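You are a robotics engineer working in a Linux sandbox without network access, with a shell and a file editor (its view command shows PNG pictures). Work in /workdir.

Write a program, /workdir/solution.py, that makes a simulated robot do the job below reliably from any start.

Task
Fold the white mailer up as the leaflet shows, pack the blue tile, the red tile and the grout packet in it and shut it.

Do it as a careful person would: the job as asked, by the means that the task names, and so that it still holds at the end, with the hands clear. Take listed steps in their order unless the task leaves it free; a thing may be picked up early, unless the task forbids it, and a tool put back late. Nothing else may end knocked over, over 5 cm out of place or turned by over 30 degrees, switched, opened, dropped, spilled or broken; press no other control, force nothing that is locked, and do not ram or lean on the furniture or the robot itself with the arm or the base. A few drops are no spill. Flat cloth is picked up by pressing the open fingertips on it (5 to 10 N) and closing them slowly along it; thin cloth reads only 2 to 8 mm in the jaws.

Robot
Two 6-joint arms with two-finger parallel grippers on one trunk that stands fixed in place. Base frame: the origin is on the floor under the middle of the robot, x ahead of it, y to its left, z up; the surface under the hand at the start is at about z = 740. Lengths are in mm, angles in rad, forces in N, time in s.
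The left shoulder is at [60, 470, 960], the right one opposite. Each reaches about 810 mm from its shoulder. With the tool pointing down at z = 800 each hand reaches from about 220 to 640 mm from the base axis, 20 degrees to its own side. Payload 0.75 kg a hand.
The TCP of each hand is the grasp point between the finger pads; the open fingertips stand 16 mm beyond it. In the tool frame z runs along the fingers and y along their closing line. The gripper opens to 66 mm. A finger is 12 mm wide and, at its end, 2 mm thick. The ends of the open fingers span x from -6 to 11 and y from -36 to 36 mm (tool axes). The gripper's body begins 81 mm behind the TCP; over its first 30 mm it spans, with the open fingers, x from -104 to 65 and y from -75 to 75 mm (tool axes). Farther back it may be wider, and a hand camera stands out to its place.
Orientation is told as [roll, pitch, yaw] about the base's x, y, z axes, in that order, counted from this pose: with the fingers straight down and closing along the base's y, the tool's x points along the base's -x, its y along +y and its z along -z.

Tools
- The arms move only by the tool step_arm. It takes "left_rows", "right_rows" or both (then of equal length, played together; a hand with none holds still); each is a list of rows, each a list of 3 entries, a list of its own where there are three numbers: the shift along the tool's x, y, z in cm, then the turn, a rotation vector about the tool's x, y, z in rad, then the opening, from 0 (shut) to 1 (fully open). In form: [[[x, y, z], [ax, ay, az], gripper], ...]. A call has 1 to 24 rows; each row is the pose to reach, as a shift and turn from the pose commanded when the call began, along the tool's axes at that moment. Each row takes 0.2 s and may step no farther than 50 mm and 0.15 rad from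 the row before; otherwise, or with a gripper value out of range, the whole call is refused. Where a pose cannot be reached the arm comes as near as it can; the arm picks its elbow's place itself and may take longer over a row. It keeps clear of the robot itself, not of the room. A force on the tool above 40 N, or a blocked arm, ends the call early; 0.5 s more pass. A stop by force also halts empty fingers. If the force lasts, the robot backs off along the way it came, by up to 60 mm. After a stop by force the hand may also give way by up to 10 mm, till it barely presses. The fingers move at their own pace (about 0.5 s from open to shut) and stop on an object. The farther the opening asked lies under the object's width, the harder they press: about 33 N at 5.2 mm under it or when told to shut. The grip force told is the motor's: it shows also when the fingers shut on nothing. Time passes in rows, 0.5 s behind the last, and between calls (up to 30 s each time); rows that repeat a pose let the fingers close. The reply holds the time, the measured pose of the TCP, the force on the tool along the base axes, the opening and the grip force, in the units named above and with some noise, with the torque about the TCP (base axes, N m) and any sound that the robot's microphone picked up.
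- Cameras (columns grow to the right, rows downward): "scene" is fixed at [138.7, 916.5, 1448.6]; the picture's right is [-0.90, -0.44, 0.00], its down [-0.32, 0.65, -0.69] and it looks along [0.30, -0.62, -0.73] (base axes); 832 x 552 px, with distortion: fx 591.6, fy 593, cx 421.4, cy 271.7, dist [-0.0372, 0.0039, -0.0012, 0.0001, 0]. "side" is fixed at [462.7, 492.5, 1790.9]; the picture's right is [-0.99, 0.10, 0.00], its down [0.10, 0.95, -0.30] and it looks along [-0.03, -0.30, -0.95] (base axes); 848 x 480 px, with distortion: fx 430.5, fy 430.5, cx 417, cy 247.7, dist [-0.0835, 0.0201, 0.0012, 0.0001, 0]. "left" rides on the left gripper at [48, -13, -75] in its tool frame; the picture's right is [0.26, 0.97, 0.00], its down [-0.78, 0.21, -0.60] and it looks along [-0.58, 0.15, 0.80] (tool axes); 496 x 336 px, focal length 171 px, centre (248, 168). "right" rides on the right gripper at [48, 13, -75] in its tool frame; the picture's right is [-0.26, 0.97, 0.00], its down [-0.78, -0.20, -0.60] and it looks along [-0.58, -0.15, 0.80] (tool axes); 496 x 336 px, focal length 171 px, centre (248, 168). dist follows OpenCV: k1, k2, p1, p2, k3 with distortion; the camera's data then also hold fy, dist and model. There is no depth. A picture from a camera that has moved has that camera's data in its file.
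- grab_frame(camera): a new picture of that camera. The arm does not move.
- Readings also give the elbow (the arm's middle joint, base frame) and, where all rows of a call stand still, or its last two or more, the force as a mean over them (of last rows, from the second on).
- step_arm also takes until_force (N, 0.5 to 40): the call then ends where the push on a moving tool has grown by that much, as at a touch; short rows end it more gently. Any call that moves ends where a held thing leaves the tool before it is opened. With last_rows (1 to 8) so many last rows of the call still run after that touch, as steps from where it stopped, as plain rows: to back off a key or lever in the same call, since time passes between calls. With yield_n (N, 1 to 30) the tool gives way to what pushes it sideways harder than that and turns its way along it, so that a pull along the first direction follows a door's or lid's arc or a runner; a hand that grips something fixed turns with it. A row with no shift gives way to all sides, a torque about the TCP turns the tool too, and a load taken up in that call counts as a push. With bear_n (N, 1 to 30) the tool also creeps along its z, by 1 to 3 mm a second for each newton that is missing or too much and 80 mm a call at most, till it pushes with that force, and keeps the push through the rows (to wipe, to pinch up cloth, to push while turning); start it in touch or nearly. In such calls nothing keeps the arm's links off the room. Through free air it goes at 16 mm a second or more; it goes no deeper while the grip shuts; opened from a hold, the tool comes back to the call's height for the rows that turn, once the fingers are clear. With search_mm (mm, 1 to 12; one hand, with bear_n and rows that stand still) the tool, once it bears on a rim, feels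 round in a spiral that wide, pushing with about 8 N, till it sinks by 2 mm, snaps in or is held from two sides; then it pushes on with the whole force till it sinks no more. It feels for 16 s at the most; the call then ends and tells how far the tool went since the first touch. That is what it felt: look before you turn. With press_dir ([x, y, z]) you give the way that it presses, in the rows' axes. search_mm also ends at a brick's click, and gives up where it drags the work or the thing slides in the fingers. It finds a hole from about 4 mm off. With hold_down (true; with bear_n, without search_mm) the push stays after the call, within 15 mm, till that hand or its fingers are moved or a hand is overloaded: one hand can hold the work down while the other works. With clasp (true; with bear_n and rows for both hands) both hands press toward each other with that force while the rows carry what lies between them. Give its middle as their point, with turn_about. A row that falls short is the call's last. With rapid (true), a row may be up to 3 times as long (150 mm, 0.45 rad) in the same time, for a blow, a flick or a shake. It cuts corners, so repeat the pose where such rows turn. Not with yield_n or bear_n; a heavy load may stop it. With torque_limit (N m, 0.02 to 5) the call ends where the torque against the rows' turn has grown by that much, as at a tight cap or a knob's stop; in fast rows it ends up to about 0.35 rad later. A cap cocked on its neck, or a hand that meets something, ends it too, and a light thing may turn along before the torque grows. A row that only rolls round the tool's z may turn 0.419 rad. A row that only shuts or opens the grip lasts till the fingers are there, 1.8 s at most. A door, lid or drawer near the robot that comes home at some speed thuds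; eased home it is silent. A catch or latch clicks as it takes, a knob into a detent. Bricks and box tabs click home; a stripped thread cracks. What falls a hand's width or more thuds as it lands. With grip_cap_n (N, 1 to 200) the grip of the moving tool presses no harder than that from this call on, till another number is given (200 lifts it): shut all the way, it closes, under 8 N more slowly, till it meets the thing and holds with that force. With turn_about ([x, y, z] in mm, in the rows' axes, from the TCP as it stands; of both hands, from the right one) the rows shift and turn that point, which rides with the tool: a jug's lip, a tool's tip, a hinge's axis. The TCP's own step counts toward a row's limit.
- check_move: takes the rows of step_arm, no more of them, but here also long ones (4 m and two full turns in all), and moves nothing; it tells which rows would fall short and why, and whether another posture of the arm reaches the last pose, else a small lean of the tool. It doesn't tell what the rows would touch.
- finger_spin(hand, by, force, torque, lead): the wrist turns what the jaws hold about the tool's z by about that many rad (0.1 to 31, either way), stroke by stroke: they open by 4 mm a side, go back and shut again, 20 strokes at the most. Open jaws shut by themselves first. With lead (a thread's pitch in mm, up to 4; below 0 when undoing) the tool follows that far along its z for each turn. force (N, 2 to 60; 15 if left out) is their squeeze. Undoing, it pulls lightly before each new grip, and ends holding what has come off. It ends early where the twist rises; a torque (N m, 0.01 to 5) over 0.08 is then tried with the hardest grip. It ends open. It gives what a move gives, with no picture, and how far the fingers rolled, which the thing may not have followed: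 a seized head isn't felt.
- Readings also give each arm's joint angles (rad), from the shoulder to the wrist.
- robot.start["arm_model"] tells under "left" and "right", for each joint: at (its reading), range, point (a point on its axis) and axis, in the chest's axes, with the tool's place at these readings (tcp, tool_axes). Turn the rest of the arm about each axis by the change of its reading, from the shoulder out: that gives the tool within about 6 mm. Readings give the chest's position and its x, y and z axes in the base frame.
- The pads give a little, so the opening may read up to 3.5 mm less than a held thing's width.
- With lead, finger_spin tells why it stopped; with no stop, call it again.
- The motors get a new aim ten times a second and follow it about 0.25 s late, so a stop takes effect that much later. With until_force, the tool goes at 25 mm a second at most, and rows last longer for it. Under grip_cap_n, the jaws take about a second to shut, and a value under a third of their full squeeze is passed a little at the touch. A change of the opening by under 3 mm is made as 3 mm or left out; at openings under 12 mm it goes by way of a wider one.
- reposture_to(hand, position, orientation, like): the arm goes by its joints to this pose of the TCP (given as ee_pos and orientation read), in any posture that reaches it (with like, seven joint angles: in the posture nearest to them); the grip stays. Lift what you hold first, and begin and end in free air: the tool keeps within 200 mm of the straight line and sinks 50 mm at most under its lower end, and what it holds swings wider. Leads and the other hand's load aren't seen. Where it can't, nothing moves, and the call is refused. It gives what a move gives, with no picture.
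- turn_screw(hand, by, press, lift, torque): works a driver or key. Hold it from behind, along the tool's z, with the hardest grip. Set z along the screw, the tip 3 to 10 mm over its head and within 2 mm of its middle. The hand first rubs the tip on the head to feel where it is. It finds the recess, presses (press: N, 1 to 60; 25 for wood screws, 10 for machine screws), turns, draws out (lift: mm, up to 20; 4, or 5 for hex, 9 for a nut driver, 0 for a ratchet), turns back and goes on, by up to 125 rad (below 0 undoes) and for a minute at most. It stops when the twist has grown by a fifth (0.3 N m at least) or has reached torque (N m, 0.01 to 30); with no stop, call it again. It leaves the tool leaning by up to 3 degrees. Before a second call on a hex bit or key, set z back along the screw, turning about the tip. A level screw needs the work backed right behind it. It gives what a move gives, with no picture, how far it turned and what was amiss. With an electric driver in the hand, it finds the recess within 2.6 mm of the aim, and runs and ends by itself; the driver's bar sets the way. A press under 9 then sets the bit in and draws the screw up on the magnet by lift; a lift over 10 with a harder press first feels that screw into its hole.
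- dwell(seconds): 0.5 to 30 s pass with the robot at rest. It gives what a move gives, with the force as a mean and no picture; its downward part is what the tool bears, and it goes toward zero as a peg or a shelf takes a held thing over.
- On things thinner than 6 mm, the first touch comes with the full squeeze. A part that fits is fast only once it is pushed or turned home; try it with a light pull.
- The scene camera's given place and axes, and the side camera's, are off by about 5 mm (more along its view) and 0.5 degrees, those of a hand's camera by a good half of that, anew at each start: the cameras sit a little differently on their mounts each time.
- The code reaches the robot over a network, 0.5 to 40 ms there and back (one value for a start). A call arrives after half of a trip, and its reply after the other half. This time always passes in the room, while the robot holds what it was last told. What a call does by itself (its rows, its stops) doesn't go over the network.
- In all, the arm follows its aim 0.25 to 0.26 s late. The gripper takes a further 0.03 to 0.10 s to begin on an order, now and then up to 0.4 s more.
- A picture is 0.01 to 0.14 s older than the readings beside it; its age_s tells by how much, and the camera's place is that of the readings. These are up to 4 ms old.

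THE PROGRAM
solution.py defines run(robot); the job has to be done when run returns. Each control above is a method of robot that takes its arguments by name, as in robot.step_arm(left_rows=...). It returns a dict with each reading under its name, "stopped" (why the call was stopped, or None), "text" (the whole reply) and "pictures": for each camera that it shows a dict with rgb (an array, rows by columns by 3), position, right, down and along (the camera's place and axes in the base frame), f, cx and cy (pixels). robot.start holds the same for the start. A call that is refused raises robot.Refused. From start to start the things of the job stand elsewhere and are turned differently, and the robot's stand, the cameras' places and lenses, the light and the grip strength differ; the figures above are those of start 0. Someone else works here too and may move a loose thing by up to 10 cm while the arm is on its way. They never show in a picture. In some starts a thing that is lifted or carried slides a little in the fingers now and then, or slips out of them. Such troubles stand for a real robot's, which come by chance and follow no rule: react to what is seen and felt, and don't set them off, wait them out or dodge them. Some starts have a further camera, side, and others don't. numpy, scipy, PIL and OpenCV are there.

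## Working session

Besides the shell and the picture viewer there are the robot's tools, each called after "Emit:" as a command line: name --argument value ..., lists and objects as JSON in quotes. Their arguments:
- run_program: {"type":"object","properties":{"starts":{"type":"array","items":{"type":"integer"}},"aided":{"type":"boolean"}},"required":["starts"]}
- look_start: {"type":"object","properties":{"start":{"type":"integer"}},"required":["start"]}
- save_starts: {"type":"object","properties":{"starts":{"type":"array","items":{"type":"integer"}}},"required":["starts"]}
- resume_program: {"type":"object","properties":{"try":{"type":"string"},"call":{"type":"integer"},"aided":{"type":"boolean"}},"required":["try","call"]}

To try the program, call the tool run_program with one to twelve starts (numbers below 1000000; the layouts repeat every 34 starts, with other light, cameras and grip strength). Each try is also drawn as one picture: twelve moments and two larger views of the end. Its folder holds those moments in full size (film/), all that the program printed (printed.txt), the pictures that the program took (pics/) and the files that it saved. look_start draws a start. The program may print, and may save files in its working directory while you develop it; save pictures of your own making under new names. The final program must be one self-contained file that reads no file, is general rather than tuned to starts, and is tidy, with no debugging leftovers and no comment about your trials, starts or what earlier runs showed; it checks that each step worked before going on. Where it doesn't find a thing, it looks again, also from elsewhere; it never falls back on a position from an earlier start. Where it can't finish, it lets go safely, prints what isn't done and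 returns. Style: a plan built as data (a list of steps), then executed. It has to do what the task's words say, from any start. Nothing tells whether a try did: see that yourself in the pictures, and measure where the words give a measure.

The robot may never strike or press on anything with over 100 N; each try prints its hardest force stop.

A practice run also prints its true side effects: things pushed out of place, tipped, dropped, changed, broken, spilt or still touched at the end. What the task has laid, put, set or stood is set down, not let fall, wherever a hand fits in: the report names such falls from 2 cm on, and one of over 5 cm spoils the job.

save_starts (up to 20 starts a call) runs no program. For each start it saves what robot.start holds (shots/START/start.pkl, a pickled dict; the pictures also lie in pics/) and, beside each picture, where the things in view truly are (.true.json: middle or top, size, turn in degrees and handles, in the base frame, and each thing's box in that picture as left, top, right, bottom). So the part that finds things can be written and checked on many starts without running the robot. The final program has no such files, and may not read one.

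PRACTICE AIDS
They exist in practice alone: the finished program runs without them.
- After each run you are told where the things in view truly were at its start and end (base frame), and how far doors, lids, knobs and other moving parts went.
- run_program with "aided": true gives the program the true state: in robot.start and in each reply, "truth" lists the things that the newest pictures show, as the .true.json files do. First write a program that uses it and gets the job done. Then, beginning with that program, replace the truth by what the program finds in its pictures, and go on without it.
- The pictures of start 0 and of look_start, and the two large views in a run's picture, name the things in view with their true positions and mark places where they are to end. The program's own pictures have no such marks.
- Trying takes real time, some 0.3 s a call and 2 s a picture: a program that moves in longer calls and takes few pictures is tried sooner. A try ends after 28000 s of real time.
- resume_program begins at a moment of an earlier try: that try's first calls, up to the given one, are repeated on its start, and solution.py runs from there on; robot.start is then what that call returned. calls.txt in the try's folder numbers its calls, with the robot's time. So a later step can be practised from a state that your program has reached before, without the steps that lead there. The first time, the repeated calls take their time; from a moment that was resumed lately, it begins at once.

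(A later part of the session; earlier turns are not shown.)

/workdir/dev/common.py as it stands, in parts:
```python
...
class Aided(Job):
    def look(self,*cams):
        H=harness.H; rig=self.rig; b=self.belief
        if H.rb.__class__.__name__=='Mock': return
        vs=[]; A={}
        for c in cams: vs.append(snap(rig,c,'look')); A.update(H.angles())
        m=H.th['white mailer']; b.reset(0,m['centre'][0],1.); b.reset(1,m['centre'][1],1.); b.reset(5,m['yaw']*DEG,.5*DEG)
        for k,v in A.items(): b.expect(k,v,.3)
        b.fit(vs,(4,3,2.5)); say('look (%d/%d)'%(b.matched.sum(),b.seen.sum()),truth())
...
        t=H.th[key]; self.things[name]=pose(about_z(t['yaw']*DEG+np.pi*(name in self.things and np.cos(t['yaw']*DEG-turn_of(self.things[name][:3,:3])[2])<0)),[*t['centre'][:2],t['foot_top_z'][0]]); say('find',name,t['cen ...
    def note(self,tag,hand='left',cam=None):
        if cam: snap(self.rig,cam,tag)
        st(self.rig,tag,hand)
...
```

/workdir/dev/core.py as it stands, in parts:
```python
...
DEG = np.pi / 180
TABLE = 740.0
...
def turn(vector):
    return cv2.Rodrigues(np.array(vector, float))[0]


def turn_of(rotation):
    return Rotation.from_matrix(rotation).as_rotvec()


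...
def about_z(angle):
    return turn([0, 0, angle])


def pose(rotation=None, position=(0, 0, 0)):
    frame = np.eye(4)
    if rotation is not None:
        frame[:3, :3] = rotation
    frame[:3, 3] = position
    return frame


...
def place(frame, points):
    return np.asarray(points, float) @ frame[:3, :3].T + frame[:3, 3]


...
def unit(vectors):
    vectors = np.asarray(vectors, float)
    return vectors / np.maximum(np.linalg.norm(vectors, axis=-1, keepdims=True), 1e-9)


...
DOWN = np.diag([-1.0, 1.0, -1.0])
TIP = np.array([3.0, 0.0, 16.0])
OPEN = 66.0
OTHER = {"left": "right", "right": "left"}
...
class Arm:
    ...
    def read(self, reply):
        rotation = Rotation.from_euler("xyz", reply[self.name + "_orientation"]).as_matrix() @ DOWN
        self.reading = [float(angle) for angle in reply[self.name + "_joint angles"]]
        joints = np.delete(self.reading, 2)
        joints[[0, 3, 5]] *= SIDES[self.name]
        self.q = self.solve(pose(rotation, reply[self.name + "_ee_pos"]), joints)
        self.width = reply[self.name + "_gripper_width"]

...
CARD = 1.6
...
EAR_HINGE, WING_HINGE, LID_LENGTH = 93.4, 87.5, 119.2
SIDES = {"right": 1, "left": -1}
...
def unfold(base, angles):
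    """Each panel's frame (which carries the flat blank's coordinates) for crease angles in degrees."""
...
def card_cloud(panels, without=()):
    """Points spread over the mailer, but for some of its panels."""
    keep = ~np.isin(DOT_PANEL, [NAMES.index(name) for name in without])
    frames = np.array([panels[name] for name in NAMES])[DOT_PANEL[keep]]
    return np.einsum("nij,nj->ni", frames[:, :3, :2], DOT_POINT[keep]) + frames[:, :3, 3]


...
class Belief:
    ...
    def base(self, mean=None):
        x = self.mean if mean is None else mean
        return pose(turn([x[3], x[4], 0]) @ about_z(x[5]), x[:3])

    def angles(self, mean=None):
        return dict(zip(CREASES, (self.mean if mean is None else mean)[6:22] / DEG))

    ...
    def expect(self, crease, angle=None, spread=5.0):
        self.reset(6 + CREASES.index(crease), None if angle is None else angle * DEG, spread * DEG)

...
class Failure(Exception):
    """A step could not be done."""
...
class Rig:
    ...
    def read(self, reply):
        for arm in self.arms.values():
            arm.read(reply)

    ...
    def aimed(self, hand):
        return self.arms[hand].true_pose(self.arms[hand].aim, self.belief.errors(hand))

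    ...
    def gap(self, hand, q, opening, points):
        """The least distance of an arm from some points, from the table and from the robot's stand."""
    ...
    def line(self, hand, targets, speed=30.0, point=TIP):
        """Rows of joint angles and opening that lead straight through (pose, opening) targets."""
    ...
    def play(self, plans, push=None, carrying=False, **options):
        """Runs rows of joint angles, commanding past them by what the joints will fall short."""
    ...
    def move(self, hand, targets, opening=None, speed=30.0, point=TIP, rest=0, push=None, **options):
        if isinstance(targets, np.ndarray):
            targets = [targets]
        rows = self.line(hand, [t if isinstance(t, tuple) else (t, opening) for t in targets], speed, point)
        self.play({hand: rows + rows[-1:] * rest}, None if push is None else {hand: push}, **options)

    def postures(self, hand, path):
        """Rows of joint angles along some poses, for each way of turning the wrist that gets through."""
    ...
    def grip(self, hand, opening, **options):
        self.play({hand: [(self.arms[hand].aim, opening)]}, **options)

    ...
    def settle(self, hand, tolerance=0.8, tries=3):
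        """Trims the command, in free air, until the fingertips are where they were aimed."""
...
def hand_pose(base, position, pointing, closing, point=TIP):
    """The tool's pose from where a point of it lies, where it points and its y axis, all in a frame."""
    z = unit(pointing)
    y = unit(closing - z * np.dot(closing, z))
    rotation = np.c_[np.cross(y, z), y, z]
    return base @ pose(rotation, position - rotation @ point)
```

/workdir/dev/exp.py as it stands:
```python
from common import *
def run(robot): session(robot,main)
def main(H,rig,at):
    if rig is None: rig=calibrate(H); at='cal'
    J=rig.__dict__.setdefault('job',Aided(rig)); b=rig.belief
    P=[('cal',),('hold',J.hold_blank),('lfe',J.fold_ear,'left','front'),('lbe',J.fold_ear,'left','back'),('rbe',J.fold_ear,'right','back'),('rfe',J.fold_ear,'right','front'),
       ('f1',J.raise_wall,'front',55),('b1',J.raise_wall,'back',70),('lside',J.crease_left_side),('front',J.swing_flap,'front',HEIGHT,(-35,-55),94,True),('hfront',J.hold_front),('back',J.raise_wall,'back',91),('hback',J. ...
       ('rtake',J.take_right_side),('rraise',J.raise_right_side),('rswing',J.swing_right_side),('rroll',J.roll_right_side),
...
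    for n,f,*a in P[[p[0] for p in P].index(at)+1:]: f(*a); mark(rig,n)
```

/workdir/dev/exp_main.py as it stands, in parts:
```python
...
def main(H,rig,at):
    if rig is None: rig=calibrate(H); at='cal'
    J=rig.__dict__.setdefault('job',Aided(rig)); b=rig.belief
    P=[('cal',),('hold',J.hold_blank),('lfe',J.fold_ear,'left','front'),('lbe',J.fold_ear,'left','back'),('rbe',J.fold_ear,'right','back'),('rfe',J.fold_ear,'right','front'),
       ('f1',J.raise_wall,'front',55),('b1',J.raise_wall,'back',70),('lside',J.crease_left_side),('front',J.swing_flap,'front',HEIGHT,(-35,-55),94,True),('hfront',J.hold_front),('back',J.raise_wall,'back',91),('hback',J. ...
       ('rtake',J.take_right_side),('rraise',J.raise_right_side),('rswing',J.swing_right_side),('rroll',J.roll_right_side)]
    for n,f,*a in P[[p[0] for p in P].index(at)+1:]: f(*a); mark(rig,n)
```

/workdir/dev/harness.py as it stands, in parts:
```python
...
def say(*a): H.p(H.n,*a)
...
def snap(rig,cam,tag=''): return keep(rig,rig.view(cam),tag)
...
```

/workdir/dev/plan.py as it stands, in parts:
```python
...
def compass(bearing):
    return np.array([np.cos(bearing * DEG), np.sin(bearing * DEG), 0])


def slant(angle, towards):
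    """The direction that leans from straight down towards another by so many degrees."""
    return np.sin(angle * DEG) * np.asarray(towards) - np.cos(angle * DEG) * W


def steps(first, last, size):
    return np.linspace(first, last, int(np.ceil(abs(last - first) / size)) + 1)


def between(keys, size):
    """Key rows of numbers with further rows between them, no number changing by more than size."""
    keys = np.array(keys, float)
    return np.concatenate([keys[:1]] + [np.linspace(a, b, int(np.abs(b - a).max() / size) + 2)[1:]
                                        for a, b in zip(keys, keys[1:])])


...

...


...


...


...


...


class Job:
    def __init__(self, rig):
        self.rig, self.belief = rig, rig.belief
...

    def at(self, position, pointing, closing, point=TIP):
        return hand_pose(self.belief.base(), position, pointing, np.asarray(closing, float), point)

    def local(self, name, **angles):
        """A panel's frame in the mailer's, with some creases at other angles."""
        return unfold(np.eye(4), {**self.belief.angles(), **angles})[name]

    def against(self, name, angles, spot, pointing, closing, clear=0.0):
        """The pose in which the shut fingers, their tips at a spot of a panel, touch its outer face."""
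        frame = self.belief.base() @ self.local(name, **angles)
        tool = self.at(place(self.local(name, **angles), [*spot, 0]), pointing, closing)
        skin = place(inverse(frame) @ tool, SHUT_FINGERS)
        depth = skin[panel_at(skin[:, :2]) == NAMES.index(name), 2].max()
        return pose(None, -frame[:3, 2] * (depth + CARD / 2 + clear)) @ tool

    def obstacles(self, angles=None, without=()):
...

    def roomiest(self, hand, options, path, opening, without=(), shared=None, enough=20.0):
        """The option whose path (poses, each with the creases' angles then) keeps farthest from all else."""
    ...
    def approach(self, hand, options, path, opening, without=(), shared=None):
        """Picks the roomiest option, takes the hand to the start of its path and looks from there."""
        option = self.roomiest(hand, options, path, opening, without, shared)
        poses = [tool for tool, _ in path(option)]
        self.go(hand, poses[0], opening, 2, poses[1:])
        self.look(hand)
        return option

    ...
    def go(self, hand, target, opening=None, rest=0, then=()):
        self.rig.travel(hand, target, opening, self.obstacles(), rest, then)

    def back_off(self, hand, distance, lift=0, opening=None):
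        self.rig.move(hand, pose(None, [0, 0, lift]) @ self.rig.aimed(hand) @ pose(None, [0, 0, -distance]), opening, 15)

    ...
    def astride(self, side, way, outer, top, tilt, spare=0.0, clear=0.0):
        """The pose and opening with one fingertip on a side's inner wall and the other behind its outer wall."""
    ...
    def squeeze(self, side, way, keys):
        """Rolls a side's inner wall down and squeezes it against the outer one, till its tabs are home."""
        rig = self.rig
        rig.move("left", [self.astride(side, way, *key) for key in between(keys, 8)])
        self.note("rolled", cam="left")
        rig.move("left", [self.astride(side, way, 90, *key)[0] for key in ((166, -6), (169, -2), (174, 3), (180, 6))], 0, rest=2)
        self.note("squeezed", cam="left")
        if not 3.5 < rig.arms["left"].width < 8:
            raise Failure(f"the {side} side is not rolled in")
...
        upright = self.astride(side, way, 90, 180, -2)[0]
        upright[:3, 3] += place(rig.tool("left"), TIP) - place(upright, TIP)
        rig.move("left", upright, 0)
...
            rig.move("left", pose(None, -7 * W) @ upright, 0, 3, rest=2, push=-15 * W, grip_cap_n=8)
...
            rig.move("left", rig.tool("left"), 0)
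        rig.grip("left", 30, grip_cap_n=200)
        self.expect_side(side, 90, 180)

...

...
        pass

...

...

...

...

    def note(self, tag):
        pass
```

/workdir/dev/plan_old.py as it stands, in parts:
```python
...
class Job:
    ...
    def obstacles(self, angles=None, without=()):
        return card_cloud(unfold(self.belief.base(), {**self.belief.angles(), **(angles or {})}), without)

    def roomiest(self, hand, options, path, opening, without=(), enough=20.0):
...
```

```bash
cd /workdir/dev; python3 - <<'E'
s=open('plan.py').read()
s=s.replace('''class Job:
    def __init__(self, rig):
        self.rig, self.belief = rig, rig.belief
''','''SIZES = {"blue tile": (100, 50, 16), "red tile": (100, 50, 16), "grout packet": (70, 45, 18), "board": (140, 260, 9)}
GRIP_FORCE = {"blue tile": 28, "red tile": 28, "grout packet": 12}


def block(name, count=2):
    """A lattice of points through a thing, in its own frame, whose origin is the middle of its underside."""
    return (np.mgrid[:count, :count, :2].reshape(3, -1).T / [count - 1, count - 1, 1] - [0.5, 0.5, 0]) * SIZES[name]


def grasp(spin, lean, roll):
    """The tool's pose in a thing's frame, when it holds the thing across its width."""
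    cant = turn(roll * DEG * U)
    height = 4 + 5 * abs(np.sin(lean * DEG)) + 25 * abs(np.sin(roll * DEG))
    return hand_pose(np.eye(4), height * W, cant @ slant(lean, U), cant @ (spin * V))


def raised(frame, height):
    return pose(None, height * W) @ frame


def leans(*angles):
    return [s * angle for angle in angles for s in (1, -1) if angle or s > 0]


class Job:
    def __init__(self, rig):
        self.rig, self.belief = rig, rig.belief
        self.things = {}
''')
s=s.replace('''        return card_cloud(unfold(self.belief.base(), {**self.belief.angles(), **(angles or {})}), without)
''','''        card = card_cloud(unfold(self.belief.base(), {**self.belief.angles(), **(angles or {})}), without)
        return np.concatenate([card] + [place(frame, block(name, 5)) for name, frame in self.things.items()
                                        if name not in without])
''')
s=s.replace('''        if not 3.5 < rig.arms["left"].width < 8:
            raise Failure(f"the {side} side is not rolled in")
        upright = self.astride(side, way, 90, 180, -2)[0]
        upright[:3, 3] += place(rig.tool("left"), TIP) - place(upright, TIP)
        rig.move("left", upright, 0)
        rig.move("left", pose(None, -7 * W) @ upright, 0, 3, rest=2, push=-15 * W, grip_cap_n=8)
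        clicked = "click" in rig.heard
        self.note(f"seated {clicked}", cam="left")
        rig.move("left", rig.tool("left"), 0)
''','''        if not 3.5 < rig.arms["left"].width < 8:
            raise Failure(f"the {side} side is not rolled in")
        clicks = rig.heard.count("click")
        upright = self.astride(side, way, 90, 180, -2)[0]
        upright[:3, 3] += place(rig.tool("left"), TIP) - place(upright, TIP)
        rig.move("left", upright, 0)
        if clicks < 2:
            rig.move("left", pose(None, -7 * W) @ upright, 0, 3, rest=2, push=-15 * W, grip_cap_n=8)
            clicks += rig.heard.count("click")
            self.note(f"seated {clicks}", cam="left")
            rig.move("left", rig.tool("left"), 0)
''')
s=s.replace('''    def note(self, tag):
        pass
''','''    def find(self, name, *cameras):
        pass

    def grips(self, hand, frames, ways):
        """Those ways of gripping a thing in which a hand reaches it in all of some places."""
        return [way for way in ways if all(
            any(True for _ in self.rig.postures(hand, [raised(frame, h) @ grasp(*way) for h in (45, 0)])) for frame in frames)]

    def carry(self, hand, name, ways, goal, drop):
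        """Picks a thing up and sets it down in another place, coming straight down by so much."""
        rig, width = self.rig, SIZES[name][1]
        way = self.roomiest(hand, ways, lambda way: [(raised(goal, h) @ grasp(*way), {}) for h in (drop, 0)], width + 4,
                            ["floor", *SIZES], enough=5)
        self.go(hand, raised(self.things[name], 45) @ grasp(*way), OPEN, 2, [self.things[name] @ grasp(*way)])
        self.find(name, hand)
        tool = self.things[name] @ grasp(*way)
        rig.move(hand, [raised(tool, 25), tool], speed=10, rest=1)
        rig.settle(hand, 1.2)
        rig.grip(hand, 0, grip_cap_n=GRIP_FORCE[name])
        self.note("gripped", hand)
        rig.move(hand, raised(tool, 45), speed=12, rest=2, carrying=True)
        self.note("lifted", hand, hand)
        tool = goal @ grasp(*way)
        self.things.pop(name)
        self.go(hand, raised(tool, drop), 0, 2, [tool])
        rig.settle(hand)
        self.note("above", hand, hand)
        rig.move(hand, raised(tool, 6), speed=14, carrying=True)
        rig.move(hand, raised(tool, -1.5), speed=4, rest=1)
        self.note("down", hand, hand)
        rig.grip(hand, width + 6)
        rig.move(hand, raised(tool, drop), speed=20, grip_cap_n=200)
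        self.things[name] = goal
        self.find(name, hand)

    def free_spots(self, name):
        points = self.obstacles(without=[name])[:, :2]
        spots = [pose(about_z(yaw * DEG), [x, y, TABLE]) for y in (0, -40, 40, -80, -120, -160) for x in (300, 340, 380, 275)
                 for yaw in (90, 120)]
        return [spot for spot in spots if np.linalg.norm(points - spot[:2, 3], axis=1).min() > 85]

    def pack(self, name, u, w):
        self.find(name, *self.rig.fixed)
        self.find("board", *self.rig.fixed)
        berth = self.belief.base() @ pose(about_z(90 * DEG), [u, 3, w])
        upright = list(product((1, -1), leans(0, 10, 20), (0,)))
        if not self.grips("left", [self.things[name], berth], upright):
            ways = [(spin, lean, roll) for roll in leans(0, 8) for lean in leans(0, 12, 24, 36, 48) for spin in (1, -1)]
            ways = {hand: self.grips(hand, [self.things[name]], ways)[:4] for hand in SIDES}
            hand, spot = next((hand, spot) for hand in SIDES for spot in self.free_spots(name)
                              if self.grips(hand, [spot], ways[hand]) and self.grips("left", [spot, berth], upright))
            self.carry(hand, name, self.grips(hand, [spot], ways[hand]), spot, 45)
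            self.go("right", pose(DOWN, [330, -280, 900]), OPEN)
        self.carry("left", name, self.grips("left", [self.things[name], berth], upright), berth, 90 - w)
        self.look("left")

    def on_wing(self, side, way, wing, lid, clear=0.0):
        bearing, closing = way
        s = SIDES[side]
        pointing = slant(np.interp(wing, [30, 90], [58, 52]), compass(bearing) * [-s, 1, 1])
        return self.against(side + " wing", {side + " wing": wing, "lid": lid}, [s * (WING_HINGE + 42), 129 + 84],
                            pointing, closing * V, clear)

    def fold_wing(self, side, keys, bearings):
        wing = side + " wing"
        way = self.approach(side, product(bearings, (1, -1)), lambda way: [(self.on_wing(side, way, *keys[0], 22), {})] + [
            (self.on_wing(side, way, *key), {wing: key[0], "lid": key[1]}) for key in keys + [(93, 45)]], 0, [wing])
        self.rig.move(side, [self.on_wing(side, way, *key) for key in between(keys, 6)], speed=10)
        self.note("folded", side, side)
        self.belief.expect(wing, keys[-1][0])
        self.belief.expect("lid", keys[-1][1])
        self.wing_ways = {**getattr(self, "wing_ways", {}), side: way}

    def fold_wings(self):
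        self.fold_wing("left", [(0, self.belief.angles()["lid"]), (40, -8), (93, 0)], (-25, -12, 0))
        self.fold_wing("right", [(0, 0), (93, 0)], (-8, 0, 10))
        self.look("left", "right")

    def lower_wings(self):
        rig = self.rig
        for first, last in ((0, 15), (15, 28), (28, 45)):
            rig.play({side: rig.line(side, [(self.on_wing(side, way, 93, lid), 0) for lid in steps(first, last, 3)])
                      for side, way in self.wing_ways.items()})
            self.note(f"lid {last}", cam="scene")
        self.belief.expect("lid", 45)
        rig.move("left", [self.on_wing("left", self.wing_ways["left"], 93, 45, clear) for clear in (5, 10, 30)])
        self.look("left", "scene")

    def fold_tuck(self):
        rig, lid = self.rig, self.belief.angles()["lid"]

        def tool(way, tuck, lid, clear=0.0):
            u, closing, side = way
            pointing = turn(side * DEG * V) @ slant(np.clip(tuck + lid - 120, -20, 45), V)
            return self.against("tuck", {"tuck": tuck, "lid": lid}, [u, 248.2 + 40], pointing, compass(closing), clear)

        keys = [(0, lid), (114, lid), (112, 58), (104, 68)]
        way = self.approach("left", product((-25,), (180, 0, 90, 270), (0, -15)), lambda way: [(tool(way, *keys[0], 22), {})] + [
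            (tool(way, *key), {"tuck": key[0], "lid": key[1]}) for key in between(keys, 30)], 0, ["tuck"])
        for a, b in zip(keys, keys[1:]):
            rig.move("left", [tool(way, *key) for key in between([a, b], 6)], speed=10)
            self.note(f"tuck {b}", cam="scene")
            if a == keys[0]:
                rig.move("right", [self.on_wing("right", self.wing_ways["right"], 93, 45, clear) for clear in (5, 10, 30)])
        self.belief.expect("tuck", keys[-1][0])
        self.belief.expect("lid", keys[-1][1])
        self.look("right", "scene")

    def press_lid(self):
        rig, first = self.rig, self.belief.angles()["lid"]

        def tool(way, lid, clear=0.0):
            tilt, bearing, closing = way
            return self.against("lid", {"lid": lid}, [66, 129 + 95], slant(tilt, compass(180 - bearing)), closing * V, clear)

        way = self.approach("right", product((40, 48, 55), (0, 20), (1, -1)), lambda way: [(tool(way, first, 25), {})] + [
            (tool(way, lid), {"lid": lid}) for lid in (first, 90)], 0, ["lid"], 2)
        rig.move("right", tool(way, first), speed=8)
        self.back_off("left", 50)
        self.note("held", "right", "left")
        rig.move("right", [tool(way, lid) for lid in steps(first, 90, 2)], speed=5)
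        self.note("down", "right", "left")
        rig.move("right", tool(way, 90), push=-12 * W, rest=2)
        self.note("pressed", "right", "left")
        rig.move("right", tool(way, 90, 40), speed=10)
        self.belief.expect("lid", 90)
        self.belief.expect("tuck", 90)
        self.look("left", "right", "scene")

    def note(self, tag):
        pass
''')
open('plan.py','w').write(s)
s=open('common.py').read()
s=s.replace('''    def note(self''','''    def find(self,name,*cams):
        H=harness.H; key={'board':'sample board'}.get(name,name)
        if H.rb.__class__.__name__!='Mock':
            for c in cams: snap(self.rig,c,'find')
        elif name in self.things: return
        t=H.th[key]; self.things[name]=pose(about_z(t['yaw']*DEG+np.pi*(name in self.things and np.cos(t['yaw']*DEG-turn_of(self.things[name][:3,:3])[2])<0)),[*t['centre'][:2],t['foot_top_z'][0]]); say('find',name,t['centre'],t['yaw'],t['tilt'])
    def note(self''',1)
open('common.py','w').write(s)
s=open('exp.py').read()
s=s.replace("('rroll',J.roll_right_side)]","""('rroll',J.roll_right_side),
       ('blue',J.pack,'blue tile',-31,CARD),('red',J.pack,'red tile',31,CARD),('packet',J.pack,'grout packet',0,CARD+16),('wings',J.fold_wings),('lower',J.lower_wings),('tuck',J.fold_tuck),('shut',J.press_lid)]
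    J.__dict__.setdefault('things',{})""")
open('exp.py','w').write(s)
E
python3 dry.py 5 51 rroll 2>&1 | cut -c1-200 | tail -60; cat /tmp/dry/log.txt | grep chose
```

```text
call 282
  File " card_cloud:444 < obstacles:95 < free_spots:526 < <genexpr>:539 < pack:539 < main:11 ValueError("'blue tile' is not in list")
```

```bash
cd /workdir/dev; sed -i 's/keep = ~np.isin(DOT_PANEL, \[NAMES.index(name) for name in without\])/keep = np.array([name not in without for name in NAMES])[DOT_PANEL]/' core.py
time W=-10 python3 dry.py 5 51 rroll 2>&1 | cut -c1-200 | tail -80; cat /tmp/dry/log.txt | grep chose
```

```text
call 282
(1, 0, 0) [1. 1.] [120. -58. 164.] [-116.  -26. -144.]
(-1, 0, 0) [27. 24.] [ 91. -62.  69.] [151.  24. -49.]
(1, 10, 0) [38.  6.] [-91.  -0.  58.] [ -3.  60. -35.]
(1, 0, 0) [45. 24.] [ 91. -62.  69.] [-145.  -24.  -49.]
(1, 10, 0) [38.  6.] [ 91. -15.  58.] [ 12. -60. -38.]
(1, 24, 8) [57. 23.] [ 91. -62.  69.] [-158.  -16.   20.]
(1, 0, 0) [42. -5.] [ 15. 116. 129.] [-110.  -15.  -91.]
(1, 10, 0) [59. 20.] [-15. 116. 129.] [-127.   15.  -69.]
(-25, 1) [55. 46. 38. 12. 18.] [-88.  63. 186.] [-23.  34. -16.]
(-25, -1) [59. 48. 41. 16. 23.] [-88.  63. 186.] [ 29. -34. -16.]
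(-12, 1) [58. 49. 41. 19. 19.] [-88. -20. 152.] [-40.   2. -16.]
(-12, -1) [60. 50. 44. 23. 25.] [-88.  63. 186.] [ 29. -39.  -9.]
(-8, 1) [57. 51. 27. 25.] [ 91. -26.  69.] [-22.   3.  33.]
(-25, 180, 0) [50. 42. 37. 28. 27. 24. 22.  3.] [-29. -62.  69.] [11.  4. 18.]
(-25, 180, -15) [49. 42. 36. 26. 25. 22. 21.  2.] [-29. -62.  69.] [11.  4. 17.]
(-25, 0, 0) [51. 43. 41. 34. 32. 24. 14.  2.] [-29. -62.  69.] [-5. -4. 18.]
(-25, 0, -15) no posture 1.66 [-0.3 -0.3 -0.3 -0.3 -0.2  1.9  2.3  2.4] [1.5 1.5 1.4 1.3 0.7 0.3 0.5 0.6] [2.8 2.9 2.9 2.9 2.9 0.8 0.3 0.1]
(-25, 90, 0) [51. 44. 38. 27. 26. 24. 22.  4.] [-29. -62.  69.] [ 7. -9. 17.]
(-25, 90, -15) no posture 1.65 [-0.3 -0.3 -0.3 -0.3 -0.2 -1.4 -0.9 -0.8] [ 1.5  1.5  1.4  1.3  0.7 -0.2 -0.5 -0.5] [1.4 1.4 1.4 1.4 1.2 2.2 1.7 1.5]
(-25, 270, 0) no posture 1.55 [-0.1 -0.1 -0.1 -0.1  0.2 -1.9 -1.4 -1.3] [ 1.6  1.6  1.5  1.4  0.8 -0.5 -0.6 -0.6] [-2.  -2.  -2.  -2.  -2.3 -0.3 -0.8 -1. ]
(-25, 270, -15) [50. 43. 36. 25. 26. 23. 22.  3.] [-29. -62.  69.] [-2.  8. 16.]
(40, 0, 1) [26.  2.  6.] [ 87. -37. 110.] [-13. -13.   2.]
(40, 0, -1) [29.  6. 10.] [ 87. -37. 110.] [19. 13.  2.]
(40, 20, 1) [24.  3.  6.] [ 87. -37. 110.] [-14. -10.  -0.]
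(40, 20, -1) [24.  7. 10.] [ 81. -48. 115.] [12. 21. -2.]
(48, 0, 1) [24.  1.  4.] [ 87. -37. 110.] [-11. -14.  -0.]
(48, 0, -1) [28.  5.  8.] [ 87. -37. 110.] [17. 14. -0.]
(48, 20, 1) [22.  1.  4.] [ 87. -37. 110.] [-12.  -9.  -3.]
(48, 20, -1) [22.  4.  9.] [ 87. -45. 111.] [18. 16. -4.]
(55, 0, 1) [23.  1.  2.] [ 87. -37. 110.] [ -9. -14.  -2.]
(55, 0, -1) [26.  3.  6.] [ 87. -37. 110.] [15. 14. -2.]
(55, 20, 1) [21.  0.  2.] [ 87. -37. 110.] [-11.  -9.  -4.]
(55, 20, -1) [21.  2.  7.] [ 87. -45. 111.] [16. 15. -6.]
dry ok t=695
282 chose 24 (-1, 0, 0)
302 chose 6 (1, 10, 0)
320 chose 24 (1, 0, 0)
337 chose 6 (1, 10, 0)
355 chose 23 (1, 24, 8)
373 chose 20 (1, 10, 0)
391 chose 23 (-12, -1)
396 chose 25 (-8, 1)
406 chose 4 (-25, 90, 0)
416 chose 7 (40, 20, -1)
real	0m23.954s
user	0m23.906s
sys	0m0.091s
```

Emit:
resume_program --try "051_start5" --call 282 --aided true

```text
start 5: the program ran to its end; ended at 522 s after 30 calls; force stops 0; side effects: none; picture: runs/052_start5/film.png
truly, at the start (base frame, mm): white mailer middle [388.0, 224.0, 741.0], turned -92.0 degrees; blue tile middle [483.0, -228.0, 757.0], turned -29.0 degrees; white mailer inside top [392.0, 223.0, 742.0], turned -92.0 degrees; red tile middle [528.0, -156.0, 757.0], turned -29.0 degrees; grout packet middle [572.0, -84.0, 758.0], turned -34.0 degrees; sample board middle [528.0, -156.0, 744.0], turned -31.0 degrees; white mailer right inner wall middle [380.0, 22.0, 741.0], turned to 0.0 degrees (shut 90.0, open 0.0); white mailer right front ear middle [290.0, 106.0, 741.0], turned to -0.0 degrees (shut 90.0, open 0.0); white mailer front wall middle [293.0, 227.0, 741.0], turned to 0.0 degrees (shut 90.0, open 0.0); white mailer right outer wall middle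 [383.0, 94.0, 741.0], turned to 0.0 degrees (shut 90.0, open 0.0); white mailer right wall top middle [381.0, 57.0, 741.0], turned to 0.0 degrees (shut 90.0, open 0.0); white mailer right back ear middle [477.0, 99.0, 741.0], turned to 0.0 degrees (shut 90.0, open 0.0); white mailer back wall middle [483.0, 220.0, 741.0], turned to -0.0 degrees (shut 90.0, open 0.0); white mailer left front ear middle [299.0, 348.0, 741.0], turned to -0.0 degrees (shut 90.0, open 0.0); white mailer left outer wall middle [392.0, 353.0, 741.0], turned to -0.0 degrees (shut 90.0, open 0.0); white mailer left wall top middle [394.0, 390.0, 741.0], turned to 0.0 degrees (shut 90.0, open 0.0)
truly, at the end (base frame, mm): white mailer middle [392.0, 234.0, 741.0], turned -94.0 degrees; blue tile middle [240.0, -3.0, 748.0], turned 89.0 degrees; white mailer inside top [396.0, 234.0, 742.0], turned -94.0 degrees; red tile middle [528.0, -156.0, 757.0], turned -29.0 degrees; grout packet middle [572.0, -84.0, 758.0], turned -34.0 degrees; white mailer right front ear middle [351.0, 143.0, 774.0], turned to 89.5 degrees (shut 90.0, open 0.0); white mailer right outer wall middle [385.0, 138.0, 775.0], turned to 89.6 degrees (shut 90.0, open 0.0); white mailer right inner wall middle [385.0, 143.0, 776.0], turned to 91.2 degrees (shut 90.0, open 0.0); white mailer right wall top middle [385.0, 141.0, 809.0], turned to 88.7 degrees (shut 90.0, open 0.0); white mailer right back ear middle [419.0, 138.0, 774.0], turned to 89.5 degrees (shut 90.0, open 0.0); white mailer front wall middle [331.0, 239.0, 775.0], turned to 89.2 degrees (shut 90.0, open 0.0); sample board middle [528.0, -156.0, 744.0], turned -31.0 degrees; white mailer right lid wing middle [486.0, 113.0, 854.0], turned to 0.3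 degrees (shut 90.0, open 0.0); white mailer back wall middle [453.0, 230.0, 775.0], turned to 89.2 degrees (shut 90.0, open 0.0); white mailer lid middle [494.0, 227.0, 853.0], turned to -41.5 degrees (shut 90.0, open 0.0); white mailer left front ear middle [365.0, 330.0, 774.0], turned to 89.5 degrees (shut 90.0, open 0.0)
truly, parts that move: white mailer right inner wall turns from 90 (shut) to 0 (open) degrees: 0 at the start, 0 to 92 on the way, 91.2 at the end; white mailer right front ear turns from 90 (shut) to 0 (open) degrees: -0 at the start, -0 to 104.5 on the way, 89.5 at the end; white mailer front wall turns from 90 (shut) to 0 (open) degrees: 0 at the start, 0 to 90.8 on the way, 89.2 at the end; white mailer right outer wall turns from 90 (shut) to 0 (open) degrees: 0 at the start, 0 to 90.3 on the way, 89.6 at the end; white mailer right wall top turns from 90 (shut) to 0 (open) degrees: 0 at the start, 0 to 100.6 on the way, 88.7 at the end; white mailer right back ear turns from 90 (shut) to 0 (open) degrees: 0 at the start, 0 to 102.8 on the way, 89.5 at the end; white mailer back wall turns from 90 (shut) to 0 (open) degrees: -0 at the start, -0 to 91 on the way, 89.2 at the end; white mailer left front ear turns from 90 (shut) to 0 (open) degrees: -0 at the start, -0 to 89.9 on the way, 89.5 at the end
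```

```bash
cd /workdir; N=150 ./last 6 .5 | sed 's/ro=90.*//' | cut -c1-150
```

```text
15:38
282 resumed 051_start5 rroll 0.6
284 find blue tile [483.0, -228.0, 757.0] -29.0 0
286 find board [528.0, -156.0, 744.0] -31.0 0
286 chose 24 (-1, 0, 0)
289 find blue tile [483.0, -228.0, 757.0] -29.0 0
291 gripped at [454.9 123.7  11.8] miss [-0.5  0.4  1.2] g 49.5 F [ 2 -2  4] | T 392 234 741 -94 t0 F=89 B=89 L=-42 
293 lifted at [454.9 123.9  56.7] miss [-0.5  0.2  1.3] g 49.5 F [-2  3 -9] | T 392 234 741 -94 t0 F=89 B=89 L=-42 
300 above at [240.9 -74.7  49.6] miss [-0.6 -0.5 -0.6] g 49.5 F [10 -4 -2] | T 392 234 741 -94 t0 F=89 B=89 L=-42 T=-1 rr=89 ri=91 rfe=90 rbe=90 lr=87
303 down at [241.1 -74.2   2.4] miss [-0.8 -0.9  0.1] g 49.5 F [-1  0  2] | T 392 234 741 -94 t0 F=89 B=89 L=-42 T=-1 rr=89 ri=91 rfe=90 rbe=90 lr=87 
306 find blue tile [300.0, -1.0, 748.0] 90.0 0
307 chose 6 (1, 10, 0)
309 find blue tile [240.0, -3.0, 748.0] 89.0 0
  > 310 left hand out of reach, approached as far as the arm can: row 10 (row 10: the arm would meet the robot's body; short by 5.0 mm and 0.0 rad)
  File " send:759 < play:733 < move:765 < carry:506 < pack:543 < main:11 Failure('out of reach')
```

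View /workdir/view/sheet.png

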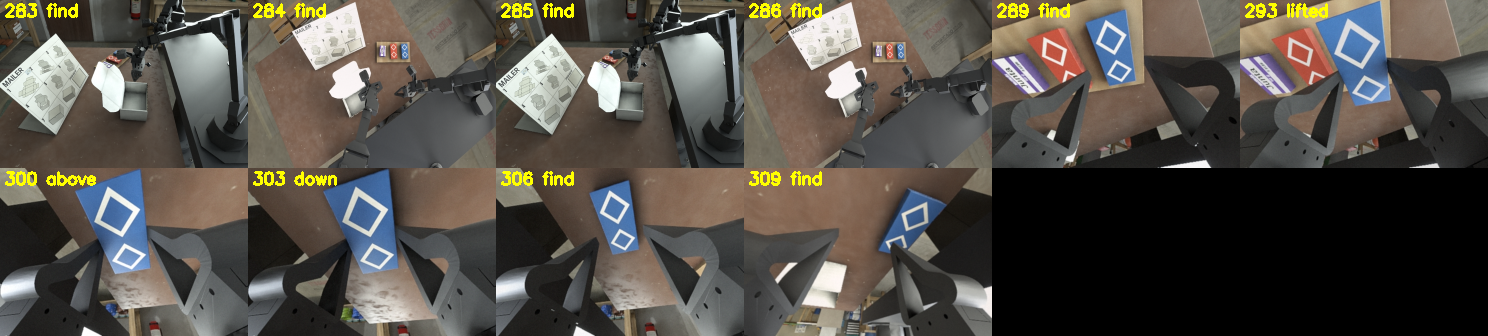

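```bash
cd /workdir; grep -rh "robot's body" runs/*/log.txt | cut -c1-200 | head; grep -l "robot's body" runs/*/log.txt; tail -4 runs/052_start5/calls.txt | cut -c1-600
```

```text
  > 39 left hand out of reach, approached as far as the arm can: row 9 (row 9: the arm would meet the robot's body; short by 4.0 mm and 0.0 rad)
  > 58 right hand out of reach, approached as far as the arm can: row 4 (row 4: the arm would meet the robot's body; short by 5.0 mm and 0.035 rad)
  > 70 right hand out of reach, approached as far as the arm can: row 17 (row 17: the arm would meet the robot's body; short by 7.0 mm and 0.105 rad)
  > 71 right hand out of reach, approached as far as the arm can: row 1 (row 1: the arm would meet the robot's body; short by 24.0 mm and 0.0 rad)
left hand would fall short: row 2 (row 2: the arm would meet the robot's body; short by 132.0 mm and 0.0 rad; no clear posture reaches the last pose from here) {'stopped': None, 'left hand would fall 
left hand would fall short: row 2 (row 2: the arm would meet the robot's body; short by 179.0 mm and 0.0 rad; no clear posture reaches the last pose from here) {'stopped': None, 'left hand would fall 
  > 310 left hand out of reach, approached as far as the arm can: row 10 (row 10: the arm would meet the robot's body; short by 5.0 mm and 0.0 rad)
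runs/012_start29/log.txt
runs/014_start5/log.txt
runs/015_start5/log.txt
runs/052_start5/log.txt
309 517.6 s grab_frame
310 520.1 s step_arm
311 520.9 s reposture_to
312 521.6 s reposture_to
```

```bash
cd /workdir/dev
python3 - <<'E'
s=open('plan.py').read()
a=s.index('    def grips(self'); b=s.index('    def on_wing(')
s=s[:a]+'''    def reaches(self, hand, tool, opening, points):
        rows = next(self.rig.postures(hand, [raised(tool, 45), tool]), None)
        return rows is not None and all(self.rig.gap(hand, q, opening, points) > 2 for q in rows)

    def grips(self, hand, name, frames, ways):
        """Those ways of gripping a thing in which a hand has room for it in all of some places."""
        points = self.obstacles(without=[name, "board", "floor"])
        return [way for way in ways if all(self.reaches(hand, frame @ grasp(*way), SIZES[name][1], points) for frame in frames)]

    def carry(self, hand, name, ways, goal, drop):
        """Picks a thing up and sets it down in another place, coming straight down by so much."""
        rig, width, first = self.rig, SIZES[name][1], self.things[name]
        self.park(OTHER[hand])
        way = self.roomiest(hand, ways, lambda way: [(raised(goal, h) @ grasp(*way), {}) for h in (drop, 0)], width + 4,
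                            ["floor", *SIZES], enough=5)
        self.go(hand, raised(first, 45) @ grasp(*way), OPEN, 2, [first @ grasp(*way)])
        self.find(name, hand)
        if np.abs(place(first, block(name)) - place(self.things[name], block(name))).max() > 15:
            return
        tool = self.things[name] @ grasp(*way)
        rig.move(hand, [raised(tool, 25), tool], speed=10, rest=1)
        rig.grip(hand, 0, grip_cap_n=GRIP_FORCE[name])
        self.note("gripped", hand)
        rig.move(hand, raised(tool, 45), speed=12, rest=2, carrying=True)
        tool = goal @ grasp(*way)
        self.things.pop(name)
        self.go(hand, raised(tool, drop), 0, 2, [tool])
        rig.settle(hand)
        self.note("above", hand, hand)
        rig.move(hand, raised(tool, 6), speed=14, carrying=True)
        rig.move(hand, raised(tool, -1.5), speed=4, rest=1)
        rig.grip(hand, width + 6)
        rig.move(hand, raised(tool, drop), speed=20, grip_cap_n=200)
        self.things[name] = goal
        self.find(name, hand)

    def park(self, hand):
        target = pose(DOWN, [330, -SIDES[hand] * 400 + 120, 900])
        if np.linalg.norm(self.rig.aimed(hand) - target) > 20:
            self.go(hand, target, OPEN)

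    def draw_nearer(self, name):
        """Drags a thing that no hand can grip towards the middle, by a fingertip on its top."""
        rig, top = self.rig, place(self.things[name], SIZES[name][2] * W)
        shift, points = 45 * unit([350, 0, top[2]] - top), self.obstacles(without=[name, "board"])
        for tilt, hand, bearing, spin in product((0, 20, 40, 55), SIDES, (0, 90, -90), (90, -90, 0, 180)):
            bearing += np.arctan2(*(top - rig.arms[hand].shoulder)[1::-1]) / DEG
            tool = hand_pose(np.eye(4), top, slant(tilt, compass(bearing)), compass(bearing + spin))
            if self.reaches(hand, tool, 0, points) and self.reaches(hand, pose(None, shift) @ tool, 0, points):
                self.park(OTHER[hand])
                self.go(hand, raised(tool, 45), 0, 0, [tool])
                rig.move(hand, tool, speed=10)
                rig.move(hand, [tool, pose(None, shift) @ tool], speed=6, push=-8 * W)
                self.note("drawn", hand, hand)
                rig.move(hand, raised(rig.tool(hand), 45))
                self.things[name] = pose(None, shift) @ self.things[name]
                return self.find(name, hand)
        raise Failure(f"the {name} is out of reach")

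    def relay(self, name, onward):
        """Brings a thing to a free place from which the left hand can take it in one of some ways."""
        points = self.obstacles(without=[name])[:, :2]
        spots = [pose(about_z(yaw * DEG), [x, y, TABLE]) for y in (0, -40, 40, -80, -120, -160) for x in (340, 310, 380, 280)
                 for yaw in (90, 120) if np.linalg.norm(points - [x, y], axis=1).min() > 75]
        ways = [(spin, lean, roll) for roll in leans(0, 8) for lean in leans(0, 12, 24, 36, 48) for spin in (1, -1)]
        for hand in SIDES:
            picks = self.grips(hand, name, [self.things[name]], ways)[:4]
            for spot in spots:
                if (puts := self.grips(hand, name, [spot], picks)) and self.grips("left", name, [spot], onward):
                    return self.carry(hand, name, puts, spot, 45)
        self.draw_nearer(name)

    def pack(self, name, u, w):
        for other in SIZES:
            self.find(other)
        berth = self.belief.base() @ pose(about_z(90 * DEG), [u, 3, w])
        onward = list(product((1, -1), leans(0, 10, 20), (0,)))
        onward = [way for way in onward if self.reaches("left", berth @ grasp(*way), 54, self.obstacles(without=["floor", *SIZES]))]
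        for _ in range(7):
            if np.abs(self.things[name][:3, 3] - berth[:3, 3]).max() < 20:
                return self.look("left")
            for half_turn in (0, np.pi):
                self.things[name] = self.things[name] @ pose(about_z(half_turn))
                if ways := self.grips("left", name, [self.things[name]], onward):
                    self.carry("left", name, ways, berth, 90 - w)
                    break
            else:
                self.relay(name, onward)
        raise Failure(f"the {name} is not in the mailer")

'''+s[b:]
open('plan.py','w').write(s)
E
time python3 dry.py 5 51 rroll 2>&1 | cut -c1-200 | tail -80; cat /tmp/dry/log.txt | grep chose
```

```text
call 282
dry ok t=700
283 chose 24 (1, 0, 0)
298 chose 6 (1, 10, 0)
314 chose 24 (1, 0, 0)
329 chose 6 (1, 10, 0)
344 chose 23 (1, -24, -8)
359 chose 21 (-1, 0, 0)
373 chose 23 (-12, -1)
379 chose 25 (-8, 1)
389 chose 4 (-25, 90, 0)
399 chose 7 (40, 20, -1)
real	0m3.738s
user	0m3.722s
sys	0m0.119s
```

Emit:
resume_program --try "051_start5" --call 282 --aided true

```text
start 5: the program ran to its end; ended at 680 s after 125 calls; force stops 0; side effects: sample box left dust is still touched; picture: runs/053_start5/film.png
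truly, at the start (base frame, mm): white mailer middle [388.0, 224.0, 741.0], turned -92.0 degrees; blue tile middle [483.0, -228.0, 757.0], turned -29.0 degrees; white mailer inside top [392.0, 223.0, 742.0], turned -92.0 degrees; red tile middle [528.0, -156.0, 757.0], turned -29.0 degrees; grout packet middle [572.0, -84.0, 758.0], turned -34.0 degrees; sample board middle [528.0, -156.0, 744.0], turned -31.0 degrees; white mailer right inner wall middle [380.0, 22.0, 741.0], turned to 0.0 degrees (shut 90.0, open 0.0); white mailer right front ear middle [290.0, 106.0, 741.0], turned to -0.0 degrees (shut 90.0, open 0.0); white mailer front wall middle [293.0, 227.0, 741.0], turned to 0.0 degrees (shut 90.0, open 0.0); white mailer right outer wall middle [383.0, 94.0, 741.0], turned to 0.0 degrees (shut 90.0, open 0.0); white mailer right wall top middle [381.0, 57.0, 741.0], turned to 0.0 degrees (shut 90.0, open 0.0); white mailer right back ear middle [477.0, 99.0, 741.0], turned to 0.0 degrees (shut 90.0, open 0.0); white mailer back wall middle [483.0, 220.0, 741.0], turned to -0.0 degrees (shut 90.0, open 0.0); white mailer left front ear middle [299.0, 348.0, 741.0], turned to -0.0 degrees (shut 90.0, open 0.0); white mailer left outer wall middle [392.0, 353.0, 741.0], turned to -0.0 degrees (shut 90.0, open 0.0); white mailer left wall top middle [394.0, 390.0, 741.0], turned to 0.0 degrees (shut 90.0, open 0.0)
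truly, at the end (base frame, mm): white mailer middle [393.0, 238.0, 741.0], turned -93.0 degrees; blue tile middle [397.0, 271.0, 750.0], turned 177.0 degrees; white mailer inside top [397.0, 238.0, 742.0], turned -93.0 degrees; red tile middle [392.0, 204.0, 750.0], turned 177.0 degrees; grout packet middle [395.0, 239.0, 767.0], turned 177.0 degrees; white mailer right lid wing middle [387.0, 126.0, 826.0], turned to -16.6 degrees (shut 90.0, open 0.0); white mailer left lid wing middle [400.0, 351.0, 824.0], turned to -11.6 degrees (shut 90.0, open 0.0); white mailer left wall top middle [399.0, 332.0, 809.0], turned to 97.0 degrees (shut 90.0, open 0.0); white mailer right outer wall middle [387.0, 142.0, 775.0], turned to 89.6 degrees (shut 90.0, open 0.0); white mailer left outer wall middle [399.0, 334.0, 775.0], turned to 89.5 degrees (shut 90.0, open 0.0); white mailer left inner wall middle [399.0, 329.0, 775.0], turned to 83.4 degrees (shut 90.0, open 0.0); white mailer lid middle [394.0, 238.0, 819.0], turned to 79.7 degrees (shut 90.0, open 0.0); white mailer tuck flap middle [305.0, 243.0, 834.0], turned to -0.9 degrees (shut 90.0, open 0.0); white mailer front wall middle [332.0, 242.0, 775.0], turned to 89.4 degrees (shut 90.0, open 0.0); white mailer back wall middle [453.0, 234.0, 775.0], turned to 91.1 degrees (shut 90.0, open 0.0); sample board middle [528.0, -156.0, 744.0], turned -31.0 degrees
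truly, parts that move: white mailer right inner wall turns from 90 (shut) to 0 (open) degrees: 0 at the start, 0 to 91.2 on the way, 90.7 at the end; white mailer right front ear turns from 90 (shut) to 0 (open) degrees: -0 at the start, -0 to 89.5 on the way, 89.5 at the end; white mailer front wall turns from 90 (shut) to 0 (open) degrees: 0 at the start, 0 to 89.4 on the way, 89.4 at the end; white mailer right outer wall turns from 90 (shut) to 0 (open) degrees: 0 at the start, 0 to 89.6 on the way, 89.6 at the end; white mailer right wall top turns from 90 (shut) to 0 (open) degrees: 0 at the start, 0 to 88.7 on the way, 88.7 at the end; white mailer right back ear turns from 90 (shut) to 0 (open) degrees: 0 at the start, 0 to 89.6 on the way, 89.6 at the end; white mailer back wall turns from 90 (shut) to 0 (open) degrees: -0 at the start, -0 to 91.1 on the way, 91.1 at the end; white mailer left front ear turns from 90 (shut) to 0 (open) degrees: -0 at the start, -0 to 89.5 on the way, 89.5 at the end
```

```bash
cd /workdir; N=150 ./last 6 .5 | sed -E 's/ (F|B|[rl](o|r|i|fe|be))=[0-9]+//g' | cut -c1-150
```

```text
15:49
282 resumed 051_start5 rroll 0.6
282 find blue tile [483.0, -228.0, 757.0] -29.0 0
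282 find red tile [528.0, -156.0, 757.0] -29.0 0
282 find grout packet [572.0, -84.0, 758.0] -34.0 0
282 find board [528.0, -156.0, 744.0] -31.0 0
283 chose 24 (1, 0, 0)
286 find blue tile [483.0, -228.0, 757.0] -29.0 0
288 gripped at [454.  123.4  12.5] miss [0.3 0.6 0.5] g 49.5 F [ 4 -7  4] | T 392 234 741 -94 t0 L=-42
294 above at [237.2 -35.6  50.1] miss [ 0.2  0.3 -1.1] g 49.5 F [12 -7  0] | T 392 234 741 -94 t0
299 find blue tile [339.0, -3.0, 748.0] -90.0 0
300 chose 6 (1, 10, 0)
303 find blue tile [279.0, -6.0, 748.0] -93.0 0
303 chose 6 (1, 10, 0)
305 find blue tile [279.0, -6.0, 748.0] -93.0 0
307 gripped at [245.8 -97.    2.3] miss [2.1 1.3 2.5] g 49.5 F [1 1 4] | T 392 234 741 -94 t0 L=-42
313 above at [-31.5   3.2  94.8] miss [ 0.5 -0.2  0.1] g 49.5 F [ 1  3 -8] | T 392 234 741 -94 t0 L=-42
318 find blue tile [396.0, 268.0, 750.0] 176.0 0
319 look (157/241) | T 392 234 741 -94 t0 L=-42
319 MARK blue t=536 real 38
319 find blue tile [396.0, 268.0, 750.0] 176.0 0
319 find red tile [528.0, -156.0, 757.0] -29.0 0
319 find grout packet [572.0, -84.0, 758.0] -34.0 0
319 find board [528.0, -156.0, 744.0] -31.0 0
320 chose 24 (1, 0, 0)
323 find red tile [528.0, -156.0, 757.0] -29.0 0
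325 gripped at [379.6 163.6  10.8] miss [0.3 0.1 2.2] g 49.5 F [-1  1  3] | T 392 234 741 -94 t0
331 above at [238.2 -34.6  49.1] miss [-0.5 -0.3 -0.1] g 49.5 F [-15   8  -6] | T 392 234 741 -94 t0
336 find red tile [340.0, -1.0, 748.0] -91.0 0
337 chose 6 (1, 10, 0)
340 find red tile [340.0, -1.0, 748.0] -91.0 0
342 gripped at [238.1 -36.1   3.5] miss [0.6 1.3 1.4] g 49.5 F [-8 -7  5] | T 392 234 741 -94 t0 L=-42
346 above at [30.8  2.7 95.2] miss [ 0.2  0.3 -0.3] g 49.5 F [ 7  8 -6] | T 393 238 741 -94 t0 L=-42
351 find red tile [392.0, 204.0, 750.0] 177.0 0
352 look (161/250) | T 393 238 741 -93 t0 L=-42
352 MARK red t=591 real 73
352 find blue tile [397.0, 271.0, 750.0] 177.0 0
352 find red tile [392.0, 204.0, 750.0] 177.0 0
352 find grout packet [572.0, -84.0, 758.0] -34.0 0
352 find board [528.0, -156.0, 744.0] -31.0 0
353 chose 23 (1, -24, -8)
356 find grout packet [572.0, -84.0, 758.0] -34.0 0
358 gripped at [312.7 199.6  16.6] miss [-1.1 -1.9  1.9] g 45.6 F [ 3 -3  2] | T 393 238 741 -93 t0
362 above at [240.8 -39.2  53.9] miss [0.  0.5 0.6] g 45.2 F [15 -6  1] | T 393 238 741 -93 t0
367 find grout packet [339.0, 3.0, 749.0] -60.0 0
368 chose 21 (-1, 0, 0)
370 find grout packet [339.0, 3.0, 749.0] -60.0 0
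372 gripped at [237.4 -42.2   1.3] miss [0.5 2.4 2.7] g 44.1 F [2 1 5] | T 393 238 741 -93 t0 L=-42
379 above at [-0.8  3.6 95.8] miss [ 0.8 -0.6 -1.8] g 44.1 F [-1 -1 -5] | T 393 238 741 -93 t0 L=-42
384 find grout packet [395.0, 239.0, 767.0] 177.0 0
385 look (150/230) | T 393 238 741 -93 t0 L=-42
385 MARK packet t=646 real 107
385 chose 23 (-12, -1)
389 look (251/326) | T 393 238 741 -93 t0 L=-42 T=-1
392 folded at [-90.6  20.6 153.5] miss [ 1.1  0.2 -0.1] g 0.0 F [-1 10 -3] | T 393 238 741 -93 t0 L=26 T=-1 lw=2
392 chose 25 (-8, 1)
394 look (53/56) | T 393 238 741 -93 t0 L=26 T=-1 lw=2
396 folded at [ 91.2  20.4 152.8] miss [-1.8 -4.5 -0.9] g 0.0 F [ 14 -10   1] | T 393 238 741 -93 t0 L=27 T=-1 rw=4 lw=2
398 look (56/61) | T 393 238 741 -93 t0 L=27 T=-1 rw=4 lw=2
398 MARK wings t=674 real 133
400 lid 15 at [-88.4  -5.  138.9] miss [-1.1  0.6 -1.2] g 0.0 F [-1 11 -4] | T 393 238 741 -93 t0 L=45 T=-1 rw=1 lw=2
402 lid 28 at [-88.9 -17.6 122.1] miss [-0.7 -0.6 -0.6] g 0.0 F [1 2 4] | T 393 238 741 -93 t0 L=58 T=-1 rw=-4 lw=-7
404 lid 45 at [-88.4 -29.2  97.3] miss [-1.2 -1.1 -0.9] g 0.0 F [0 1 6] | T 393 238 741 -93 t0 L=75 T=-1 rw=-16 lw=-17
407 look (114/119) | T 393 238 741 -93 t0 L=80 T=-1 rw=-17 lw=-12
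407 MARK lower t=680 real 144
407 chose 0 None
  File " roomiest:117 < approach:125 < fold_tuck:624 < main:11 Failure('the left hand has no room to work')
```

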